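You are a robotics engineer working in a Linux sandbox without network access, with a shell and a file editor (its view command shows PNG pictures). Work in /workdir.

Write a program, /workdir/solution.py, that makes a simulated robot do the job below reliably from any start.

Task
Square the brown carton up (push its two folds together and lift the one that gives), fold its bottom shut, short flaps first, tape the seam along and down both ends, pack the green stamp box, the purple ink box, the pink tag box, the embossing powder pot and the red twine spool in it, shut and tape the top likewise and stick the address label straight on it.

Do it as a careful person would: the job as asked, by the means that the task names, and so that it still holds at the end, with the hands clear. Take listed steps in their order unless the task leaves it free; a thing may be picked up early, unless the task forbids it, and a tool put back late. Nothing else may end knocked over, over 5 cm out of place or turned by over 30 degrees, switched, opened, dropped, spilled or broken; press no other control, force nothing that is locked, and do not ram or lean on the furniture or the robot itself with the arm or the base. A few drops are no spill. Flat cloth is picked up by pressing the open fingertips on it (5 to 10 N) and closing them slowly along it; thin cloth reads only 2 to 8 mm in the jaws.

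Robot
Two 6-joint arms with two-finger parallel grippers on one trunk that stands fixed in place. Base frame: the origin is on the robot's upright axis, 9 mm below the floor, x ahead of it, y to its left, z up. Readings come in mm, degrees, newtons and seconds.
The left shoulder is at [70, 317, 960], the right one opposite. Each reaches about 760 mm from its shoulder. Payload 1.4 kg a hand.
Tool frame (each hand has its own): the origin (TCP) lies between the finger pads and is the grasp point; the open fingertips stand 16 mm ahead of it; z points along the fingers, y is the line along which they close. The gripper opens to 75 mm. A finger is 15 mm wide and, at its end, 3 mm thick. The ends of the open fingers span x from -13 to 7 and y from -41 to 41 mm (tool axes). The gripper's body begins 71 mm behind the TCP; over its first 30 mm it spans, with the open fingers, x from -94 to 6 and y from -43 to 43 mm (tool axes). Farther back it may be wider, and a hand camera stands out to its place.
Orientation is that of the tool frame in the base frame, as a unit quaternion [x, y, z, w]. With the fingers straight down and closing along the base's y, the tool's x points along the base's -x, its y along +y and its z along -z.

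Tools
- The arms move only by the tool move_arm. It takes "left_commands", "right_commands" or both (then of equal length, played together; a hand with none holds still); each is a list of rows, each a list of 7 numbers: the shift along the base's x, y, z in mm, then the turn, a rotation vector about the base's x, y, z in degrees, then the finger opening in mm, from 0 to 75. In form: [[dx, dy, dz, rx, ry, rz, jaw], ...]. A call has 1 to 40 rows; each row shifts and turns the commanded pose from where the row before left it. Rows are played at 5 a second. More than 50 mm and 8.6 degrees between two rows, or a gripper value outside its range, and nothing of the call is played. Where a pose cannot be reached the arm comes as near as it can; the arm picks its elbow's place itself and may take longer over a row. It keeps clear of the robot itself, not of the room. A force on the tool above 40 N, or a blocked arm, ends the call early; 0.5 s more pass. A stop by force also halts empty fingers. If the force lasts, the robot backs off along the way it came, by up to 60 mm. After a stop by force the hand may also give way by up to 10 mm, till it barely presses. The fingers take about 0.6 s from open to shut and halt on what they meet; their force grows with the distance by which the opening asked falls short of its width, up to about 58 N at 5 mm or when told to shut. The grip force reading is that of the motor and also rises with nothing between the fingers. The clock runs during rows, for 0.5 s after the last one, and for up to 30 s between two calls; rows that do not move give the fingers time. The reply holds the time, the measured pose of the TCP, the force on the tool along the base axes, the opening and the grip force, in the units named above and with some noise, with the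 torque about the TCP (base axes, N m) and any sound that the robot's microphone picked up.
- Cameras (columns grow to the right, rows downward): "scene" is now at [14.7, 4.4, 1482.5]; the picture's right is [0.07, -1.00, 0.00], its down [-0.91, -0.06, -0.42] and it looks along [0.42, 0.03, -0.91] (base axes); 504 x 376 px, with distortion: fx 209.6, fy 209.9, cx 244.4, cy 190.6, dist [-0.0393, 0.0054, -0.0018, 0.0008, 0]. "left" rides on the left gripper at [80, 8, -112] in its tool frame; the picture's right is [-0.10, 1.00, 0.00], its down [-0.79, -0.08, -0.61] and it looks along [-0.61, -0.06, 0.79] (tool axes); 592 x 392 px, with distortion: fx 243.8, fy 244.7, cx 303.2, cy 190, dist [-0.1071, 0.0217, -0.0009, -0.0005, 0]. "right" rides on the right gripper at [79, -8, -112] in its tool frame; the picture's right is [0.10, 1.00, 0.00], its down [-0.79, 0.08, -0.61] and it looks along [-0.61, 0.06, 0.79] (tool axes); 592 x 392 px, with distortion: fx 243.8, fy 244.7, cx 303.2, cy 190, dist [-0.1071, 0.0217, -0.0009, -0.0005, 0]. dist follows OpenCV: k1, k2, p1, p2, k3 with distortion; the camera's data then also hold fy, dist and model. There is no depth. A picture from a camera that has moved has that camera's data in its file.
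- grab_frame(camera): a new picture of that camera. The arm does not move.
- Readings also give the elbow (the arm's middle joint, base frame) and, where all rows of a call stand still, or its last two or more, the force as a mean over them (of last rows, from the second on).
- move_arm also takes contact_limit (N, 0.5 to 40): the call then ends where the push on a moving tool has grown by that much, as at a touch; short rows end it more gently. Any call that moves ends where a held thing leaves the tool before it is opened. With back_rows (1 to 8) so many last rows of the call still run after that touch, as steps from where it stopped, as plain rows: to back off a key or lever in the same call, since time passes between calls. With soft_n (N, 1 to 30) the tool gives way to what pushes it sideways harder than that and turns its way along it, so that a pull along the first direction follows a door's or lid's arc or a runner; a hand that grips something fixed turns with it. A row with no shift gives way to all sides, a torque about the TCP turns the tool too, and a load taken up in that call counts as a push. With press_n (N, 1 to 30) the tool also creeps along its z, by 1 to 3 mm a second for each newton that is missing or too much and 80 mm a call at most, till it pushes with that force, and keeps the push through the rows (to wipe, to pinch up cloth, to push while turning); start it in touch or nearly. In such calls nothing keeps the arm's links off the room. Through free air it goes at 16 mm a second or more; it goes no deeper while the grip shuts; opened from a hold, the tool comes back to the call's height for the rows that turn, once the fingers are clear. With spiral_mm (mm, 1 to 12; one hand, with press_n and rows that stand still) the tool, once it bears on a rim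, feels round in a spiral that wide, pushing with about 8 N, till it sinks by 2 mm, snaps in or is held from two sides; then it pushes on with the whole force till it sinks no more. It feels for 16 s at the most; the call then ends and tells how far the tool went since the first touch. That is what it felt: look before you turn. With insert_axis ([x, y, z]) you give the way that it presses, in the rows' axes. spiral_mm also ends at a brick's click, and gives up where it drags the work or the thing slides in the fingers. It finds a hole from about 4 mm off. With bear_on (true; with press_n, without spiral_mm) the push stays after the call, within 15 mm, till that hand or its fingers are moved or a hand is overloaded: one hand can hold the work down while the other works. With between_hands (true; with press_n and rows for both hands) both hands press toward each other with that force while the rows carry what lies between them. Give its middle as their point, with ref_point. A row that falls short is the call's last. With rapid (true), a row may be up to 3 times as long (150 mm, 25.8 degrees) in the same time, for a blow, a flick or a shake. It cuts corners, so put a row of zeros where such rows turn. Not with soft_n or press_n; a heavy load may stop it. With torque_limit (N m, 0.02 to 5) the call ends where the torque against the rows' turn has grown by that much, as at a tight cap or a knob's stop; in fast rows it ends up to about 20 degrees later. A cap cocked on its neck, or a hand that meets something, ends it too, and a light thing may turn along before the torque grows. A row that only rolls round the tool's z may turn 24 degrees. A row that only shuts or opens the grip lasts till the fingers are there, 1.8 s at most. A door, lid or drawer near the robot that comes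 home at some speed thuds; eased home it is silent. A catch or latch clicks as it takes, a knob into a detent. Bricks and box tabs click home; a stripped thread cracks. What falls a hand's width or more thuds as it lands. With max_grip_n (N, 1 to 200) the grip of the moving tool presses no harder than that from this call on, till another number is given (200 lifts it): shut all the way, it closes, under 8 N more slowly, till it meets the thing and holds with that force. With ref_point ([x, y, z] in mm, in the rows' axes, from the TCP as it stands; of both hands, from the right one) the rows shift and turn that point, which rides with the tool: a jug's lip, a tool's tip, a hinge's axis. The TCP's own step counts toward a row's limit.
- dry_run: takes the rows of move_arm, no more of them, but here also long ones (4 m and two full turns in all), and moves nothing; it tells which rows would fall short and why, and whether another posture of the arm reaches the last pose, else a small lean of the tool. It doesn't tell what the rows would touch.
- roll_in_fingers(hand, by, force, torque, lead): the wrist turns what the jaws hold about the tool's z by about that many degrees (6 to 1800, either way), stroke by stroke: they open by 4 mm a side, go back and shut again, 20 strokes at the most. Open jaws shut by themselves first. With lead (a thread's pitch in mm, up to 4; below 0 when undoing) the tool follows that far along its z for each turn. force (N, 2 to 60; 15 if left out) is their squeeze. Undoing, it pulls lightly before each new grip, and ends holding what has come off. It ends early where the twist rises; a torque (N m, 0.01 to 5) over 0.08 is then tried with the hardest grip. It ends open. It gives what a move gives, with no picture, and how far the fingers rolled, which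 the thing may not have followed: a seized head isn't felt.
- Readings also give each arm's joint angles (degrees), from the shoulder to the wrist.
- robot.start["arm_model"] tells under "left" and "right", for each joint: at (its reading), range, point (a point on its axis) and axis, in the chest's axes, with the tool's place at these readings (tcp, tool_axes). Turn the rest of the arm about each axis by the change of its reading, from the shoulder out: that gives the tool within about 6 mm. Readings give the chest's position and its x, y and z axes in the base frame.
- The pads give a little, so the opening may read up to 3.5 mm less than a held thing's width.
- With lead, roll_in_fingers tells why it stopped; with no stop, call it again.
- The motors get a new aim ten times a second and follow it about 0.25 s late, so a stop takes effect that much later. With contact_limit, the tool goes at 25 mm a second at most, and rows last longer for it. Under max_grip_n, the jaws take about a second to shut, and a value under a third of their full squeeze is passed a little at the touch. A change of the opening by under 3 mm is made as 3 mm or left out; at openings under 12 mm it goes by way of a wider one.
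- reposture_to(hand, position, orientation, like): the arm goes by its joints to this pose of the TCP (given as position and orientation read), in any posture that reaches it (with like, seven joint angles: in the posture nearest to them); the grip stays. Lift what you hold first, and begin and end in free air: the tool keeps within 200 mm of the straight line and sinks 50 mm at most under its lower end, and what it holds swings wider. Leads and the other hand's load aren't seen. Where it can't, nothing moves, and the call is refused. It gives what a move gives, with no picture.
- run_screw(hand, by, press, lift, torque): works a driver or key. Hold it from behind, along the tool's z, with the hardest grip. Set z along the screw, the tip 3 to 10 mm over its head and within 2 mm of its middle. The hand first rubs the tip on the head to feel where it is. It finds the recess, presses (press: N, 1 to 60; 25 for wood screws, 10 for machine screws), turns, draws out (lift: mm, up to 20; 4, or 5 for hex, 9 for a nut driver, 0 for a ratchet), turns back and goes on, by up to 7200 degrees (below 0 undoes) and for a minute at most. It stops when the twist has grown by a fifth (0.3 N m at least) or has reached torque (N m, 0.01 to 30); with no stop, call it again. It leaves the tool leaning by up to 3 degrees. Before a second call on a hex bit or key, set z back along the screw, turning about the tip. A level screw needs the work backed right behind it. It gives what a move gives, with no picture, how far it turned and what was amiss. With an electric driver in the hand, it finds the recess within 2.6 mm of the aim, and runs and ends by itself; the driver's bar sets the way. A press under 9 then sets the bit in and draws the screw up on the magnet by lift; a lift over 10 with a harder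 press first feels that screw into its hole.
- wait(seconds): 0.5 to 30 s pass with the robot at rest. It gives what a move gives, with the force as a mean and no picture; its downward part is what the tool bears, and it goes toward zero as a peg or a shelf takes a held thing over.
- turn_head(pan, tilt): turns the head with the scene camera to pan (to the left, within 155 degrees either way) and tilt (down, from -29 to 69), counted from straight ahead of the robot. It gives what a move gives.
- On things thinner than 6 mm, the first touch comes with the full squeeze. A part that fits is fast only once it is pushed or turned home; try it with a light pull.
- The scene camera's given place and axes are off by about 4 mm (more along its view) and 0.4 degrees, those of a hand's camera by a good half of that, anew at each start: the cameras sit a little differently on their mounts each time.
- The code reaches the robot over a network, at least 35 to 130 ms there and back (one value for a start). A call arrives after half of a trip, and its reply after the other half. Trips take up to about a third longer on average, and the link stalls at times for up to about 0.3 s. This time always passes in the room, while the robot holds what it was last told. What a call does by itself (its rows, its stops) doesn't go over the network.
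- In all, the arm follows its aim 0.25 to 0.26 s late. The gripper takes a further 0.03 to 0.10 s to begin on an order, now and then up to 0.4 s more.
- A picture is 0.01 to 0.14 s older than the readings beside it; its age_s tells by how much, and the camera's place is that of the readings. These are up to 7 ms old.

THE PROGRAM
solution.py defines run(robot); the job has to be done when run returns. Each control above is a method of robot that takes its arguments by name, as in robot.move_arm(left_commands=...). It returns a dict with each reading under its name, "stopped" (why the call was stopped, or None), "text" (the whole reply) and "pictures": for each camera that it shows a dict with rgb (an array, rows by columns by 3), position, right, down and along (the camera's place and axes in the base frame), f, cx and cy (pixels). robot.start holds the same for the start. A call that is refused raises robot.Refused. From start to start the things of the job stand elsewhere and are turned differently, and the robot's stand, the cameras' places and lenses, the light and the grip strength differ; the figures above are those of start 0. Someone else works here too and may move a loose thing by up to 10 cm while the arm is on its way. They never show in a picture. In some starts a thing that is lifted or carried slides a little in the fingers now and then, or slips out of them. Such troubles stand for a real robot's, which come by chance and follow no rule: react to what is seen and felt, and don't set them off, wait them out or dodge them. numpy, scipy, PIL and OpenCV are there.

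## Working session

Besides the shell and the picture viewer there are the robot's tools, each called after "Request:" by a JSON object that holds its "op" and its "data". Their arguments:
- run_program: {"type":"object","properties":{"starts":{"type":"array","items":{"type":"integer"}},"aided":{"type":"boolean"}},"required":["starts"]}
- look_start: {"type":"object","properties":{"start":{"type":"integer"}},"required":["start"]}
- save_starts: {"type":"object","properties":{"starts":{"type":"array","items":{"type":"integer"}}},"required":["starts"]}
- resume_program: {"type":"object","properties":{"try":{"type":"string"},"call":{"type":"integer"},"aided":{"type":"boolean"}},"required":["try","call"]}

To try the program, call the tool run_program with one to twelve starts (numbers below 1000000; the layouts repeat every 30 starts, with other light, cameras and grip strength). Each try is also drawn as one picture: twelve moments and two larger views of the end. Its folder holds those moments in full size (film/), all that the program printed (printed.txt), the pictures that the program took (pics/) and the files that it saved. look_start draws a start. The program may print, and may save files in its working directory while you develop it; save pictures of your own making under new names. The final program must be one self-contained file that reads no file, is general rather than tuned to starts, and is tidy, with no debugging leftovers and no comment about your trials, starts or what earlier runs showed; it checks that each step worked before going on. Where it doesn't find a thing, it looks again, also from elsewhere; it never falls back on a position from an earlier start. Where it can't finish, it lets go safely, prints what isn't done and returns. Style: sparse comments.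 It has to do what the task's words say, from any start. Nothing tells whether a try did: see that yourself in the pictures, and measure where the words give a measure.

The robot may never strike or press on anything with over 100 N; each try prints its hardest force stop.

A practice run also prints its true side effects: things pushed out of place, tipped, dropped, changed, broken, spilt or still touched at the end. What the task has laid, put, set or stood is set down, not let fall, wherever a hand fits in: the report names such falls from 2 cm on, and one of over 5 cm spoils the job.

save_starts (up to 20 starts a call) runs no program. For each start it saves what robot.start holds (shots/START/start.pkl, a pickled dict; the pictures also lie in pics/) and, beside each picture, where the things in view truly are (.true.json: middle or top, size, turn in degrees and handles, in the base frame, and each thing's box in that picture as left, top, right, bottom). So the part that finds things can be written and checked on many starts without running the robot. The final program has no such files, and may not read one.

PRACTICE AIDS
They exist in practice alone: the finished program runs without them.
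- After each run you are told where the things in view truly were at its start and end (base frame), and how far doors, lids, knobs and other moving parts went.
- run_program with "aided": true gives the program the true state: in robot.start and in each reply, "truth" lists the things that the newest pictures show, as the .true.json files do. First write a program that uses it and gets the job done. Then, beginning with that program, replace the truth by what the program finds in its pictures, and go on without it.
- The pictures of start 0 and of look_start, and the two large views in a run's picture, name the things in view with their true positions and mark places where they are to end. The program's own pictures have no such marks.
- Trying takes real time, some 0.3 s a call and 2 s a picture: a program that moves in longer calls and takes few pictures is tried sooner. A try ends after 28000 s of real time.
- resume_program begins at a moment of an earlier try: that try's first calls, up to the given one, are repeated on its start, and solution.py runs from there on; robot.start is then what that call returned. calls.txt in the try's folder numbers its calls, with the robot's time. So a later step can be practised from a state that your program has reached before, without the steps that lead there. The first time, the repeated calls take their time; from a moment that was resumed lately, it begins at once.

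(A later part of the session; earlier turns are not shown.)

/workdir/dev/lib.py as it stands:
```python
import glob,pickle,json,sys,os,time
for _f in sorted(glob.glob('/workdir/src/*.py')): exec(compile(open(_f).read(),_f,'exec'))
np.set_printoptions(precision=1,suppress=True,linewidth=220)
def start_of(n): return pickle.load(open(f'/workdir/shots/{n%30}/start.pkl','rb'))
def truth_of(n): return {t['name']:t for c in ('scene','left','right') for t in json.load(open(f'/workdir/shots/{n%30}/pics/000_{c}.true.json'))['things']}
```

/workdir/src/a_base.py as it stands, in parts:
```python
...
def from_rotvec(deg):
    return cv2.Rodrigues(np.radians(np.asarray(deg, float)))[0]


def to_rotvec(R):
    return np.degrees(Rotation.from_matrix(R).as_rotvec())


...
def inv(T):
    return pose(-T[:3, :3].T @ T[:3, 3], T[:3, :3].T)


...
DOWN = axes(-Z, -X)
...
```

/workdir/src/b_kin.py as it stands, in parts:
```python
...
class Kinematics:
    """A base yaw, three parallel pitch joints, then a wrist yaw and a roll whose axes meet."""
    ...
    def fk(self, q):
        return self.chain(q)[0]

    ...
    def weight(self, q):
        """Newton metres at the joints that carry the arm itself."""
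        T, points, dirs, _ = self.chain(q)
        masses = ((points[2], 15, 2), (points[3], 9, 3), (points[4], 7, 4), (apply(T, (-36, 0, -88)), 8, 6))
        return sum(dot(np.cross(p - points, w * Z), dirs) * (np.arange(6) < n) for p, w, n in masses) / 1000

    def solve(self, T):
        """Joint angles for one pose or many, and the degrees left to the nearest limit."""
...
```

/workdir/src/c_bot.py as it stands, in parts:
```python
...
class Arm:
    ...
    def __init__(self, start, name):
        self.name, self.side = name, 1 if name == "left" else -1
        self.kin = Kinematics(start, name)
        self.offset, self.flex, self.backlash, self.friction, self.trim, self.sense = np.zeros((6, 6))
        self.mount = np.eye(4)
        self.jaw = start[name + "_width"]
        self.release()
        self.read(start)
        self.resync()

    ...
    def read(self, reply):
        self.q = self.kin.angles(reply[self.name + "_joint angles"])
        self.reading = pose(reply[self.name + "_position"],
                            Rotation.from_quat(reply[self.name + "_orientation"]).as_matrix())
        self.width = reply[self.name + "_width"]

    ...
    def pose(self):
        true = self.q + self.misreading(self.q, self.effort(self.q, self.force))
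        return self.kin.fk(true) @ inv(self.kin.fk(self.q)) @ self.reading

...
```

```bash
cd /workdir && cat > dev/fric.py <<'EOF'
exec(open('/workdir/dev/lib.py').read())
np.set_printoptions(precision=2)
for run in sorted(glob.glob('runs/047_*/cal.pkl')):
    start,data=pickle.load(open(run,'rb'))
    for h in ('left','right'):
        K=Kinematics(start,h)
        D=[d['arms'][h] for d in data if d['cam']==h]
        q=np.array([d['q'] for d in D]); c=np.array([K.solve(d['sent'])[0] for d in D]); s=np.array([d['sense'] for d in D]); w=np.array([K.weight(x) for x in q])
        e=c-q; out=[]
        for j in range(6):
            A=np.c_[np.ones(len(q)),s[:,j],w[:,j]]
            x=np.linalg.lstsq(A,e[:,j],rcond=None)[0]; out.append(np.r_[x,(e[:,j]-A@x).std()])
        out=np.array(out).T
        print(run[9:-8],h[0],'b',out[0],'fr',out[1],'w',out[2],'sd',out[3])
EOF
OMP_NUM_THREADS=1 python3 dev/fric.py
```

```text
start1 l b [ 0.03 -0.06 -0.39  0.35 -0.03 -0.04] fr [0.09 0.35 0.46 0.07 0.17 0.24] w [ 0.   -0.01 -0.04  0.36  0.33 -0.69] sd [0.15 0.28 0.44 0.35 0.13 0.27]
start1 r b [ 0.02  0.05 -0.88  0.1   0.02  0.03] fr [0.11 0.32 0.3  0.29 0.17 0.26] w [ 0.    0.   -0.09 -0.09  0.32 -0.67] sd [0.11 0.2  0.36 0.38 0.17 0.14]
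start12 l b [-0.02 -0.11 -0.99  0.21  0.08  0.01] fr [0.14 0.31 0.26 0.2  0.19 0.19] w [ 0.   -0.01 -0.15  0.13  0.35  0.94] sd [0.09 0.21 0.34 0.36 0.11 0.16]
start12 r b [ 0.01 -0.36 -0.43  0.25  0.02 -0.03] fr [0.14 0.18 0.38 0.21 0.23 0.19] w [ 0.   -0.03 -0.07  0.21  0.32 -0.48] sd [0.08 0.18 0.34 0.31 0.13 0.19]
start16 l b [-0.04 -0.1   0.38  0.09  0.05  0.01] fr [0.08 0.23 0.16 0.13 0.24 0.14] w [ 0.   -0.03  0.1   0.01  0.21 -0.12] sd [0.18 0.24 0.5  0.51 0.17 0.28]
start16 r b [ 0.11 -0.14  0.26  0.11 -0.12  0.11] fr [0.12 0.24 0.08 0.23 0.18 0.23] w [ 0.   -0.01  0.03  0.22  0.46  2.19] sd [0.17 0.23 0.42 0.39 0.17 0.22]
start22 l b [-0.03 -0.08 -0.61  0.35  0.11  0.08] fr [0.11 0.34 0.39 0.26 0.26 0.25] w [ 0.   -0.02 -0.07  0.19  0.36  2.54] sd [0.16 0.3  0.54 0.44 0.17 0.27]
start22 r b [ 0.07  0.17 -0.62 -0.02 -0.08  0.04] fr [0.07 0.36 0.17 0.29 0.15 0.18] w [ 0.    0.03 -0.12  0.05  0.48 -0.98] sd [0.17 0.31 0.55 0.46 0.19 0.27]
start25 l b [ 0.02 -0.27 -0.12  0.14  0.02 -0.07] fr [0.06 0.33 0.29 0.15 0.18 0.25] w [ 0.   -0.03 -0.01  0.09  0.31 -0.63] sd [0.15 0.26 0.32 0.32 0.15 0.24]
start25 r b [ 0.06 -0.22 -1.02  0.37 -0.01  0.04] fr [0.17 0.23 0.47 0.21 0.22 0.21] w [ 0.   -0.04 -0.12  0.26  0.27 -0.49] sd [0.1  0.22 0.48 0.43 0.16 0.22]
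start3 l b [-0.05 -0.54 -1.11  0.22  0.03 -0.13] fr [0.14 0.19 0.39 0.46 0.2  0.27] w [ 0.   -0.07 -0.13 -0.03  0.31  0.79] sd [0.14 0.24 0.46 0.34 0.14 0.2 ]
start3 r b [ 0.04 -0.39 -0.91  0.17 -0.1   0.02] fr [0.12 0.24 0.39 0.36 0.23 0.22] w [ 0.   -0.05 -0.12  0.11  0.37 -0.22] sd [0.14 0.33 0.61 0.46 0.15 0.15]
start7 l b [-0.03 -0.02  0.57  0.13  0.05 -0.03] fr [0.18 0.4  0.31 0.3  0.3  0.2 ] w [ 0.    0.01  0.09  0.19  0.18 -3.67] sd [0.17 0.3  0.51 0.45 0.21 0.26]
start7 r b [-0.04 -0.05 -1.52  0.16 -0.02 -0.05] fr [0.15 0.23 0.45 0.31 0.21 0.23] w [ 0.   -0.02 -0.21  0.08  0.24  0.46] sd [0.18 0.39 0.69 0.43 0.21 0.15]
start8 l b [-0.04 -0.52 -0.51  0.07 -0.03 -0.11] fr [0.08 0.21 0.33 0.13 0.18 0.19] w [ 0.   -0.06 -0.07  0.09  0.09  0.62] sd [0.13 0.18 0.24 0.35 0.14 0.21]
start8 r b [ 0.04 -0.6  -0.63 -0.11 -0.03  0.11] fr [0.14 0.18 0.32 0.24 0.14 0.24] w [ 0.   -0.06 -0.11 -0.07  0.31 -0.97] sd [0.14 0.22 0.4  0.34 0.18 0.15]
```

```bash
cd /workdir && cat > dev/fric.py <<'EOF'
exec(open('/workdir/dev/lib.py').read())
np.set_printoptions(precision=2)
ALL=[]
for run in sorted(glob.glob('runs/047_*/cal.pkl')):
    start,data=pickle.load(open(run,'rb'))
    for h in ('left','right'):
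        K=Kinematics(start,h)
        D=[d['arms'][h] for d in data if d['cam']==h]
        q=np.array([d['q'] for d in D]); s=np.array([d['sense'] for d in D]); w=np.array([K.weight(x) for x in q])
        qr=np.array([K.solve(d['reading'])[0] for d in D])
        def err(x):
            c=np.array([K.solve(pose(d['sent'][:3,3]+x[:3],d['sent'][:3,:3]@from_rotvec(x[3:6])))[0] for d in D])
            return c-qr
        def res(x): return (err(x)-s*x[6:12]).ravel()
        x=least_squares(res,np.zeros(12)).x
        R0=Rotation.from_quat(start[h+'_orientation']).as_matrix()
        print(run[9:-8],h[0],'d',x[:6],'fr',x[6:12],'sd',res(x).reshape(-1,6).std(0),'R0',to_rotvec(R0.T@DOWN),start[h+'_position'][2], 'q-qr',(q-qr).std(0).max().round(2))
        ALL.append(res(x).reshape(-1,6)+s*x[6:12])
A=np.array(ALL)
print(np.c_[A[1::2].mean(0),A[1::2].std(0),s])
EOF
OMP_NUM_THREADS=1 python3 dev/fric.py
```

```text
start1 l d [-0.54 -0.    0.04  0.06 -0.06  0.05] fr [0.08 0.37 0.37 0.14 0.25 0.24] sd [0.14 0.22 0.34 0.32 0.14 0.24] R0 [ 0.8  -0.46  0.11] 949.8 q-qr 0.14
start1 r d [-0.09 -0.59 -0.47  0.   -0.1   0.06] fr [0.11 0.37 0.25 0.32 0.21 0.25] sd [0.13 0.23 0.34 0.32 0.19 0.17] R0 [ 0.   -0.34  0.23] 977.2 q-qr 0.12
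start12 l d [ 0.06  0.56  0.03  0.02 -0.   -0.11] fr [0.11 0.31 0.25 0.19 0.21 0.17] sd [0.08 0.23 0.39 0.37 0.15 0.18] R0 [ 0.11 -0.11  0.23] 1028.4 q-qr 0.1
start12 r d [-0.3   0.23 -0.09  0.09 -0.   -0.01] fr [0.14 0.25 0.33 0.25 0.32 0.19] sd [0.09 0.16 0.25 0.31 0.18 0.18] R0 [ 0.23 -0.34  0.23] 961.2 q-qr 0.1
start16 l d [-0.4   1.28 -0.19 -0.03  0.07 -0.13] fr [0.07 0.27 0.11 0.05 0.27 0.13] sd [0.21 0.22 0.42 0.46 0.22 0.34] R0 [ 0.46 -0.11  0.11] 962.3 q-qr 0.15
start16 r d [ 0.24 -0.37  0.23 -0.04  0.01 -0.07] fr [0.11 0.23 0.1  0.28 0.22 0.2 ] sd [0.17 0.22 0.45 0.38 0.2  0.23] R0 [-0.23  0.34  0.11] 962.7 q-qr 0.11
start22 l d [-0.06  0.67 -0.54  0.06 -0.13 -0.2 ] fr [0.11 0.35 0.28 0.27 0.34 0.23] sd [0.17 0.29 0.5  0.42 0.16 0.27] R0 [ 0.   -0.92 -0.46] 965.7 q-qr 0.11
start22 r d [ 0.8   0.26  0.44 -0.03 -0.19  0.03] fr [0.06 0.29 0.2  0.27 0.23 0.19] sd [0.17 0.28 0.49 0.41 0.23 0.29] R0 [-0.11 -0.34  0.23] 963.2 q-qr 0.14
start25 l d [ 0.11  0.36  0.02  0.06 -0.06  0.02] fr [0.05 0.37 0.27 0.12 0.22 0.24] sd [0.16 0.24 0.29 0.31 0.17 0.25] R0 [ 0.8  -0.46  0.23] 961.8 q-qr 0.12
start25 r d [-0.44 -0.68 -0.24  0.07 -0.09  0.11] fr [0.19 0.33 0.39 0.23 0.28 0.21] sd [0.11 0.19 0.44 0.35 0.14 0.24] R0 [ 0.46 -0.34  0.23] 960.0 q-qr 0.12
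start3 l d [-0.32  0.87 -0.84 -0.03  0.03  0.02] fr [0.14 0.36 0.32 0.41 0.24 0.25] sd [0.14 0.24 0.33 0.28 0.2  0.24] R0 [ 0.92 -0.23  0.11] 958.8 q-qr 0.14
start3 r d [ 0.   -1.03 -0.66  0.03  0.01  0.14] fr [0.12 0.33 0.33 0.34 0.28 0.23] sd [0.14 0.33 0.52 0.41 0.22 0.17] R0 [-0.23  0.    0.23] 957.8 q-qr 0.11
start7 l d [ 0.07  0.45 -0.03  0.08  0.23 -0.04] fr [0.16 0.34 0.26 0.24 0.28 0.17] sd [0.16 0.31 0.47 0.38 0.24 0.31] R0 [ 1.15 -0.23  0.  ] 999.1 q-qr 0.12
start7 r d [-0.4   0.19 -0.28 -0.11 -0.13  0.  ] fr [0.17 0.28 0.4  0.39 0.27 0.25] sd [0.19 0.34 0.64 0.34 0.19 0.18] R0 [-0.11 -0.34  0.34] 945.3 q-qr 0.11
start8 l d [-0.49  0.58  0.01  0.04  0.04  0.04] fr [0.08 0.29 0.28 0.1  0.19 0.15] sd [0.13 0.23 0.21 0.35 0.2  0.19] R0 [1.03 0.23 0.11] 994.8 q-qr 0.13
start8 r d [-0.01 -0.5   0.17 -0.05 -0.01  0.01] fr [0.15 0.29 0.32 0.22 0.18 0.24] sd [0.14 0.27 0.39 0.36 0.18 0.19] R0 [-0.11  0.    0.23] 950.1 q-qr 0.13
[[-0.27 -0.27  0.24 -0.15  0.2  -0.21  0.38  0.08  0.12  0.14  0.21  0.35 -1.   -1.    1.   -1.    0.9  -1.  ]
 [ 0.03  0.14 -0.03 -0.3   0.02 -0.23  0.14  0.28  0.4   0.24  0.12  0.12  1.    1.   -1.   -1.    0.9  -1.  ]
 [ 0.1  -0.01 -0.25  0.18 -0.31  0.16  0.14  0.16  0.55  0.39  0.19  0.15  1.    1.   -1.    1.   -1.    1.  ]
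 [-0.07  0.33 -0.52  0.14 -0.29  0.24  0.09  0.27  0.56  0.31  0.11  0.07 -1.    1.   -1.   -1.   -1.    1.  ]
 [-0.16 -0.05 -0.64  0.43  0.25 -0.24  0.15  0.34  0.56  0.27  0.13  0.24 -1.   -1.   -1.    1.    1.   -1.  ]
 [ 0.19 -0.29  0.28 -0.36  0.32  0.36  0.07  0.18  0.24  0.21  0.15  0.18  1.   -1.    1.   -1.    1.    1.  ]
 [ 0.12  0.1   0.21 -0.3  -0.19  0.2   0.09  0.12  0.41  0.52  0.1   0.24  1.    1.   -1.   -1.   -1.    1.  ]
 [ 0.11  0.32  0.28 -0.3  -0.08 -0.18  0.11  0.13  0.31  0.26  0.18  0.14  1.    1.    1.   -1.   -1.   -1.  ]
 [ 0.14 -0.49  0.37  0.2  -0.2   0.28  0.17  0.2   0.19  0.3   0.27  0.2   1.   -1.    1.    1.   -1.    1.  ]
 [-0.23  0.12  0.29 -0.29  0.39 -0.24  0.14  0.18  0.22  0.3   0.22  0.12 -1.    1.    1.   -1.    1.   -1.  ]
 [-0.08  0.32 -0.28  0.26  0.33  0.25  0.04  0.1   0.21  0.23  0.12  0.12 -1.    1.   -1.    1.    1.    1.  ]
 [ 0.16 -0.32  0.23 -0.33 -0.32 -0.34  0.15  0.22  0.16  0.42  0.15  0.22  1.   -1.    1.   -1.   -1.   -1.  ]
 [-0.07  0.51 -0.5   0.38  0.1  -0.3   0.1   0.19  0.33  0.26  0.17  0.14 -1.    1.   -1.    1.    1.   -1.  ]
 [ 0.17 -0.26  0.07  0.4  -0.33 -0.12  0.2   0.19  0.45  0.56  0.23  0.31  1.   -1.    1.    1.   -1.   -1.  ]
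 [-0.21  0.49 -0.91  0.58  0.22 -0.08  0.13  0.36  0.76  0.42  0.16  0.15 -1.    1.   -1.    1.    1.   -1.  ]
 [-0.13 -0.57  0.2  -0.27 -0.3   0.21  0.12  0.22  0.42  0.21  0.16  0.11 -1.   -1.   -1.   -1.   -1.    1.  ]
 [ 0.04 -0.52  0.62 -0.43  0.35 -0.31  0.12  0.2   0.27  0.23  0.16  0.13  1.   -1.    1.   -1.    1.   -1.  ]
 [-0.19  0.16 -0.11  0.13  0.35 -0.27  0.12  0.22  0.32  0.31  0.11  0.21 -1.    1.   -1.    1.    1.   -1.  ]
 [-0.11 -0.43  0.3  -0.04  0.21  0.06  0.15  0.23  0.4   0.36  0.14  0.3  -1.   -1.    1.   -1.    1.    1.  ]
 [ 0.02 -0.21  0.29 -0.51 -0.04 -0.32  0.12  0.17  0.24  0.27  0.2   0.13  1.   -1.    1.   -1.   -1.   -1.  ]
 [-0.17  0.3  -0.33 -0.35  0.3  -0.01  0.16  0.28  0.4   0.42  0.21  0.17 -1.    1.   -1.   -1.    1.   -1.  ]]
```

```bash
cd /workdir && cat > dev/t1.py <<'EOF'
exec(open('/workdir/dev/lib.py').read())
np.set_printoptions(precision=2)
def campose(p): return pose(p['position'], Rotation.from_matrix(np.column_stack([p['right'],p['down'],p['along']])).as_matrix())
for run in sorted(glob.glob('runs/047_*/cal.pkl')):
    start,data=pickle.load(open(run,'rb'))
    for h in ('left','right'):
        K=Kinematics(start,h)
        D=[d for d in data if d['cam']==h]
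        for nm,f in (('reading',lambda a:a['reading']),('fk',lambda a:K.fk(a['q']))):
            M=[inv(f(d['arms'][h]))@campose(d['pic']) for d in D]
            v=np.array([np.r_[m[:3,3],to_rotvec(m[:3,:3])] for m in M])
            print(run[9:-8],h[0],nm,v.mean(0),v.std(0))
print({k:v for k,v in D[3]['pic'].items() if k!='rgb'})
np.set_printoptions(precision=6);print(np.array(D[3]['pic']['right']),np.array(D[3]['pic']['position']))
print(D[3]['truth'][:3])
EOF
OMP_NUM_THREADS=1 python3 dev/t1.py
```

```text
start1 l reading [  78.85    8.44 -112.21  -28.45  -31.36   91.72] [0.14 0.24 0.25 0.05 0.06 0.04]
start1 l fk [  78.81    8.28 -112.16  -28.47  -31.35   91.73] [0.19 0.28 0.29 0.06 0.05 0.04]
start1 r reading [  80.27   -8.94 -112.58  -30.56  -27.69   81.06] [0.17 0.35 0.19 0.06 0.06 0.05]
start1 r fk [  80.32   -9.16 -112.74  -30.56  -27.71   81.03] [0.29 0.36 0.19 0.05 0.04 0.05]
start12 l reading [  78.91    8.35 -112.29  -28.46  -31.38   91.78] [0.32 0.23 0.2  0.08 0.08 0.06]
start12 l fk [  78.83    8.38 -112.39  -28.45  -31.38   91.79] [0.43 0.35 0.27 0.08 0.08 0.06]
start12 r reading [  80.4    -8.92 -112.53  -30.56  -27.73   81.08] [0.32 0.19 0.27 0.1  0.07 0.05]
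start12 r fk [  80.44   -8.92 -112.62  -30.55  -27.72   81.08] [0.37 0.17 0.37 0.1  0.08 0.06]
start16 l reading [  78.96    8.36 -112.32  -28.46  -31.35   91.76] [0.27 0.26 0.25 0.08 0.08 0.06]
start16 l fk [  78.87    8.41 -112.18  -28.46  -31.36   91.77] [0.39 0.32 0.25 0.08 0.07 0.05]
start16 r reading [  80.31   -8.87 -112.43  -30.61  -27.73   81.08] [0.31 0.24 0.33 0.07 0.07 0.05]
start16 r fk [  80.15   -8.73 -112.32  -30.62  -27.71   81.07] [0.29 0.3  0.4  0.08 0.08 0.05]
start22 l reading [  78.91    8.42 -112.17  -28.44  -31.36   91.77] [0.35 0.15 0.21 0.06 0.07 0.06]
start22 l fk [  78.91    8.51 -112.12  -28.45  -31.36   91.77] [0.29 0.29 0.21 0.06 0.07 0.06]
start22 r reading [  80.37   -9.02 -112.56  -30.57  -27.71   81.11] [0.22 0.31 0.21 0.07 0.05 0.05]
start22 r fk [  80.35   -8.87 -112.35  -30.6   -27.71   81.13] [0.3  0.35 0.28 0.07 0.06 0.05]
start25 l reading [  78.9     8.46 -112.26  -28.41  -31.38   91.78] [0.3  0.22 0.15 0.05 0.07 0.04]
start25 l fk [  78.97    8.48 -112.33  -28.44  -31.39   91.78] [0.27 0.24 0.28 0.04 0.05 0.03]
start25 r reading [  80.31   -8.95 -112.61  -30.55  -27.72   81.11] [0.2  0.19 0.2  0.07 0.05 0.05]
start25 r fk [  80.17   -8.91 -112.49  -30.58  -27.73   81.12] [0.26 0.22 0.23 0.05 0.06 0.05]
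start3 l reading [  78.86    8.36 -112.27  -28.48  -31.37   91.79] [0.2  0.18 0.15 0.08 0.09 0.05]
start3 l fk [  78.87    8.29 -112.22  -28.47  -31.39   91.77] [0.28 0.17 0.21 0.08 0.09 0.05]
start3 r reading [  80.22   -8.98 -112.59  -30.58  -27.73   81.07] [0.2  0.19 0.17 0.07 0.06 0.06]
start3 r fk [  80.26   -9.01 -112.44  -30.55  -27.75   81.07] [0.19 0.31 0.27 0.09 0.06 0.06]
start7 l reading [  78.95    8.33 -112.26  -28.43  -31.35   91.78] [0.22 0.22 0.24 0.06 0.08 0.06]
start7 l fk [  78.84    8.3  -112.17  -28.44  -31.37   91.77] [0.25 0.28 0.3  0.05 0.06 0.07]
start7 r reading [  80.36   -8.86 -112.56  -30.57  -27.71   81.14] [0.23 0.27 0.28 0.05 0.06 0.05]
start7 r fk [  80.32   -8.87 -112.51  -30.55  -27.73   81.14] [0.31 0.32 0.37 0.06 0.05 0.06]
start8 l reading [  78.93    8.38 -112.21  -28.47  -31.36   91.85] [0.2  0.28 0.19 0.09 0.09 0.05]
start8 l fk [  78.99    8.38 -112.22  -28.45  -31.37   91.86] [0.26 0.29 0.18 0.07 0.09 0.05]
start8 r reading [  80.35   -8.91 -112.55  -30.6   -27.74   81.1 ] [0.24 0.17 0.25 0.1  0.08 0.07]
start8 r fk [  80.46   -8.75 -112.52  -30.58  -27.72   81.12] [0.23 0.28 0.29 0.09 0.1  0.07]
{'position': array([412.9, -50.8, 964.2]), 'right': array([ 0.6 ,  0.8 , -0.06]), 'down': array([ 0.38, -0.22,  0.9 ]), 'along': array([ 0.7 , -0.56, -0.44]), 'f': 243.8, 'cx': 303.2, 'cy': 190.0, 'fy': 244.7, 'dist': array([-0.11,  0.02, -0.  , -0.  ,  0.  ]), 'model': 'radial', 'age_s': 0.041}
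[ 0.6006  0.7971 -0.0619] [412.9 -50.8 964.2]
[{'name': 'green stamp box', 'centre': [569.0, 233.0, 756.0], 'size': [66.0, 46.0, 30.0], 'yaw': -179.0, 'tilt': 0, 'foot_top_z': [741.0, 771.0]}, {'name': 'brown carton inside', 'top': [379.0, -49.0, 813.0], 'size': [198.0, 138.0], 'yaw': -36.0}, {'name': 'purple ink box', 'centre': [568.0, 321.0, 754.0], 'size': [70.0, 38.0, 26.0], 'yaw': -179.0, 'tilt': 0, 'foot_top_z': [741.0, 767.0]}]
```

```bash
cd /workdir && sed -i 's/self.jaw = start\[name + "_width"\]/self.jaw = np.clip(start[name + "_width"], 0, 75)/' src/c_bot.py && cat > dev/t2.py <<'EOF'
exec(open('/workdir/dev/lib.py').read())
start,data=pickle.load(open('runs/047_start3/cal.pkl','rb'))
ims=[d['pic']['rgb'][::-1,::-1,::-1] for d in data if d['cam']=='left']+[d['pic']['rgb'][::-1,::-1,::-1] for d in data if d['cam']=='right']
ims=[cv2.putText(cv2.resize(np.ascontiguousarray(i),None,fx=.42,fy=.42,interpolation=cv2.INTER_AREA),str(k%21-1),(5,20),0,.6,(0,0,255),2) for k,i in enumerate(ims)]
cv2.imwrite('v/m.png',np.vstack([np.hstack(ims[i:i+7]) for i in range(0,42,7)]))
EOF
OMP_NUM_THREADS=1 python3 dev/t2.py
```

```text
(no output)
```

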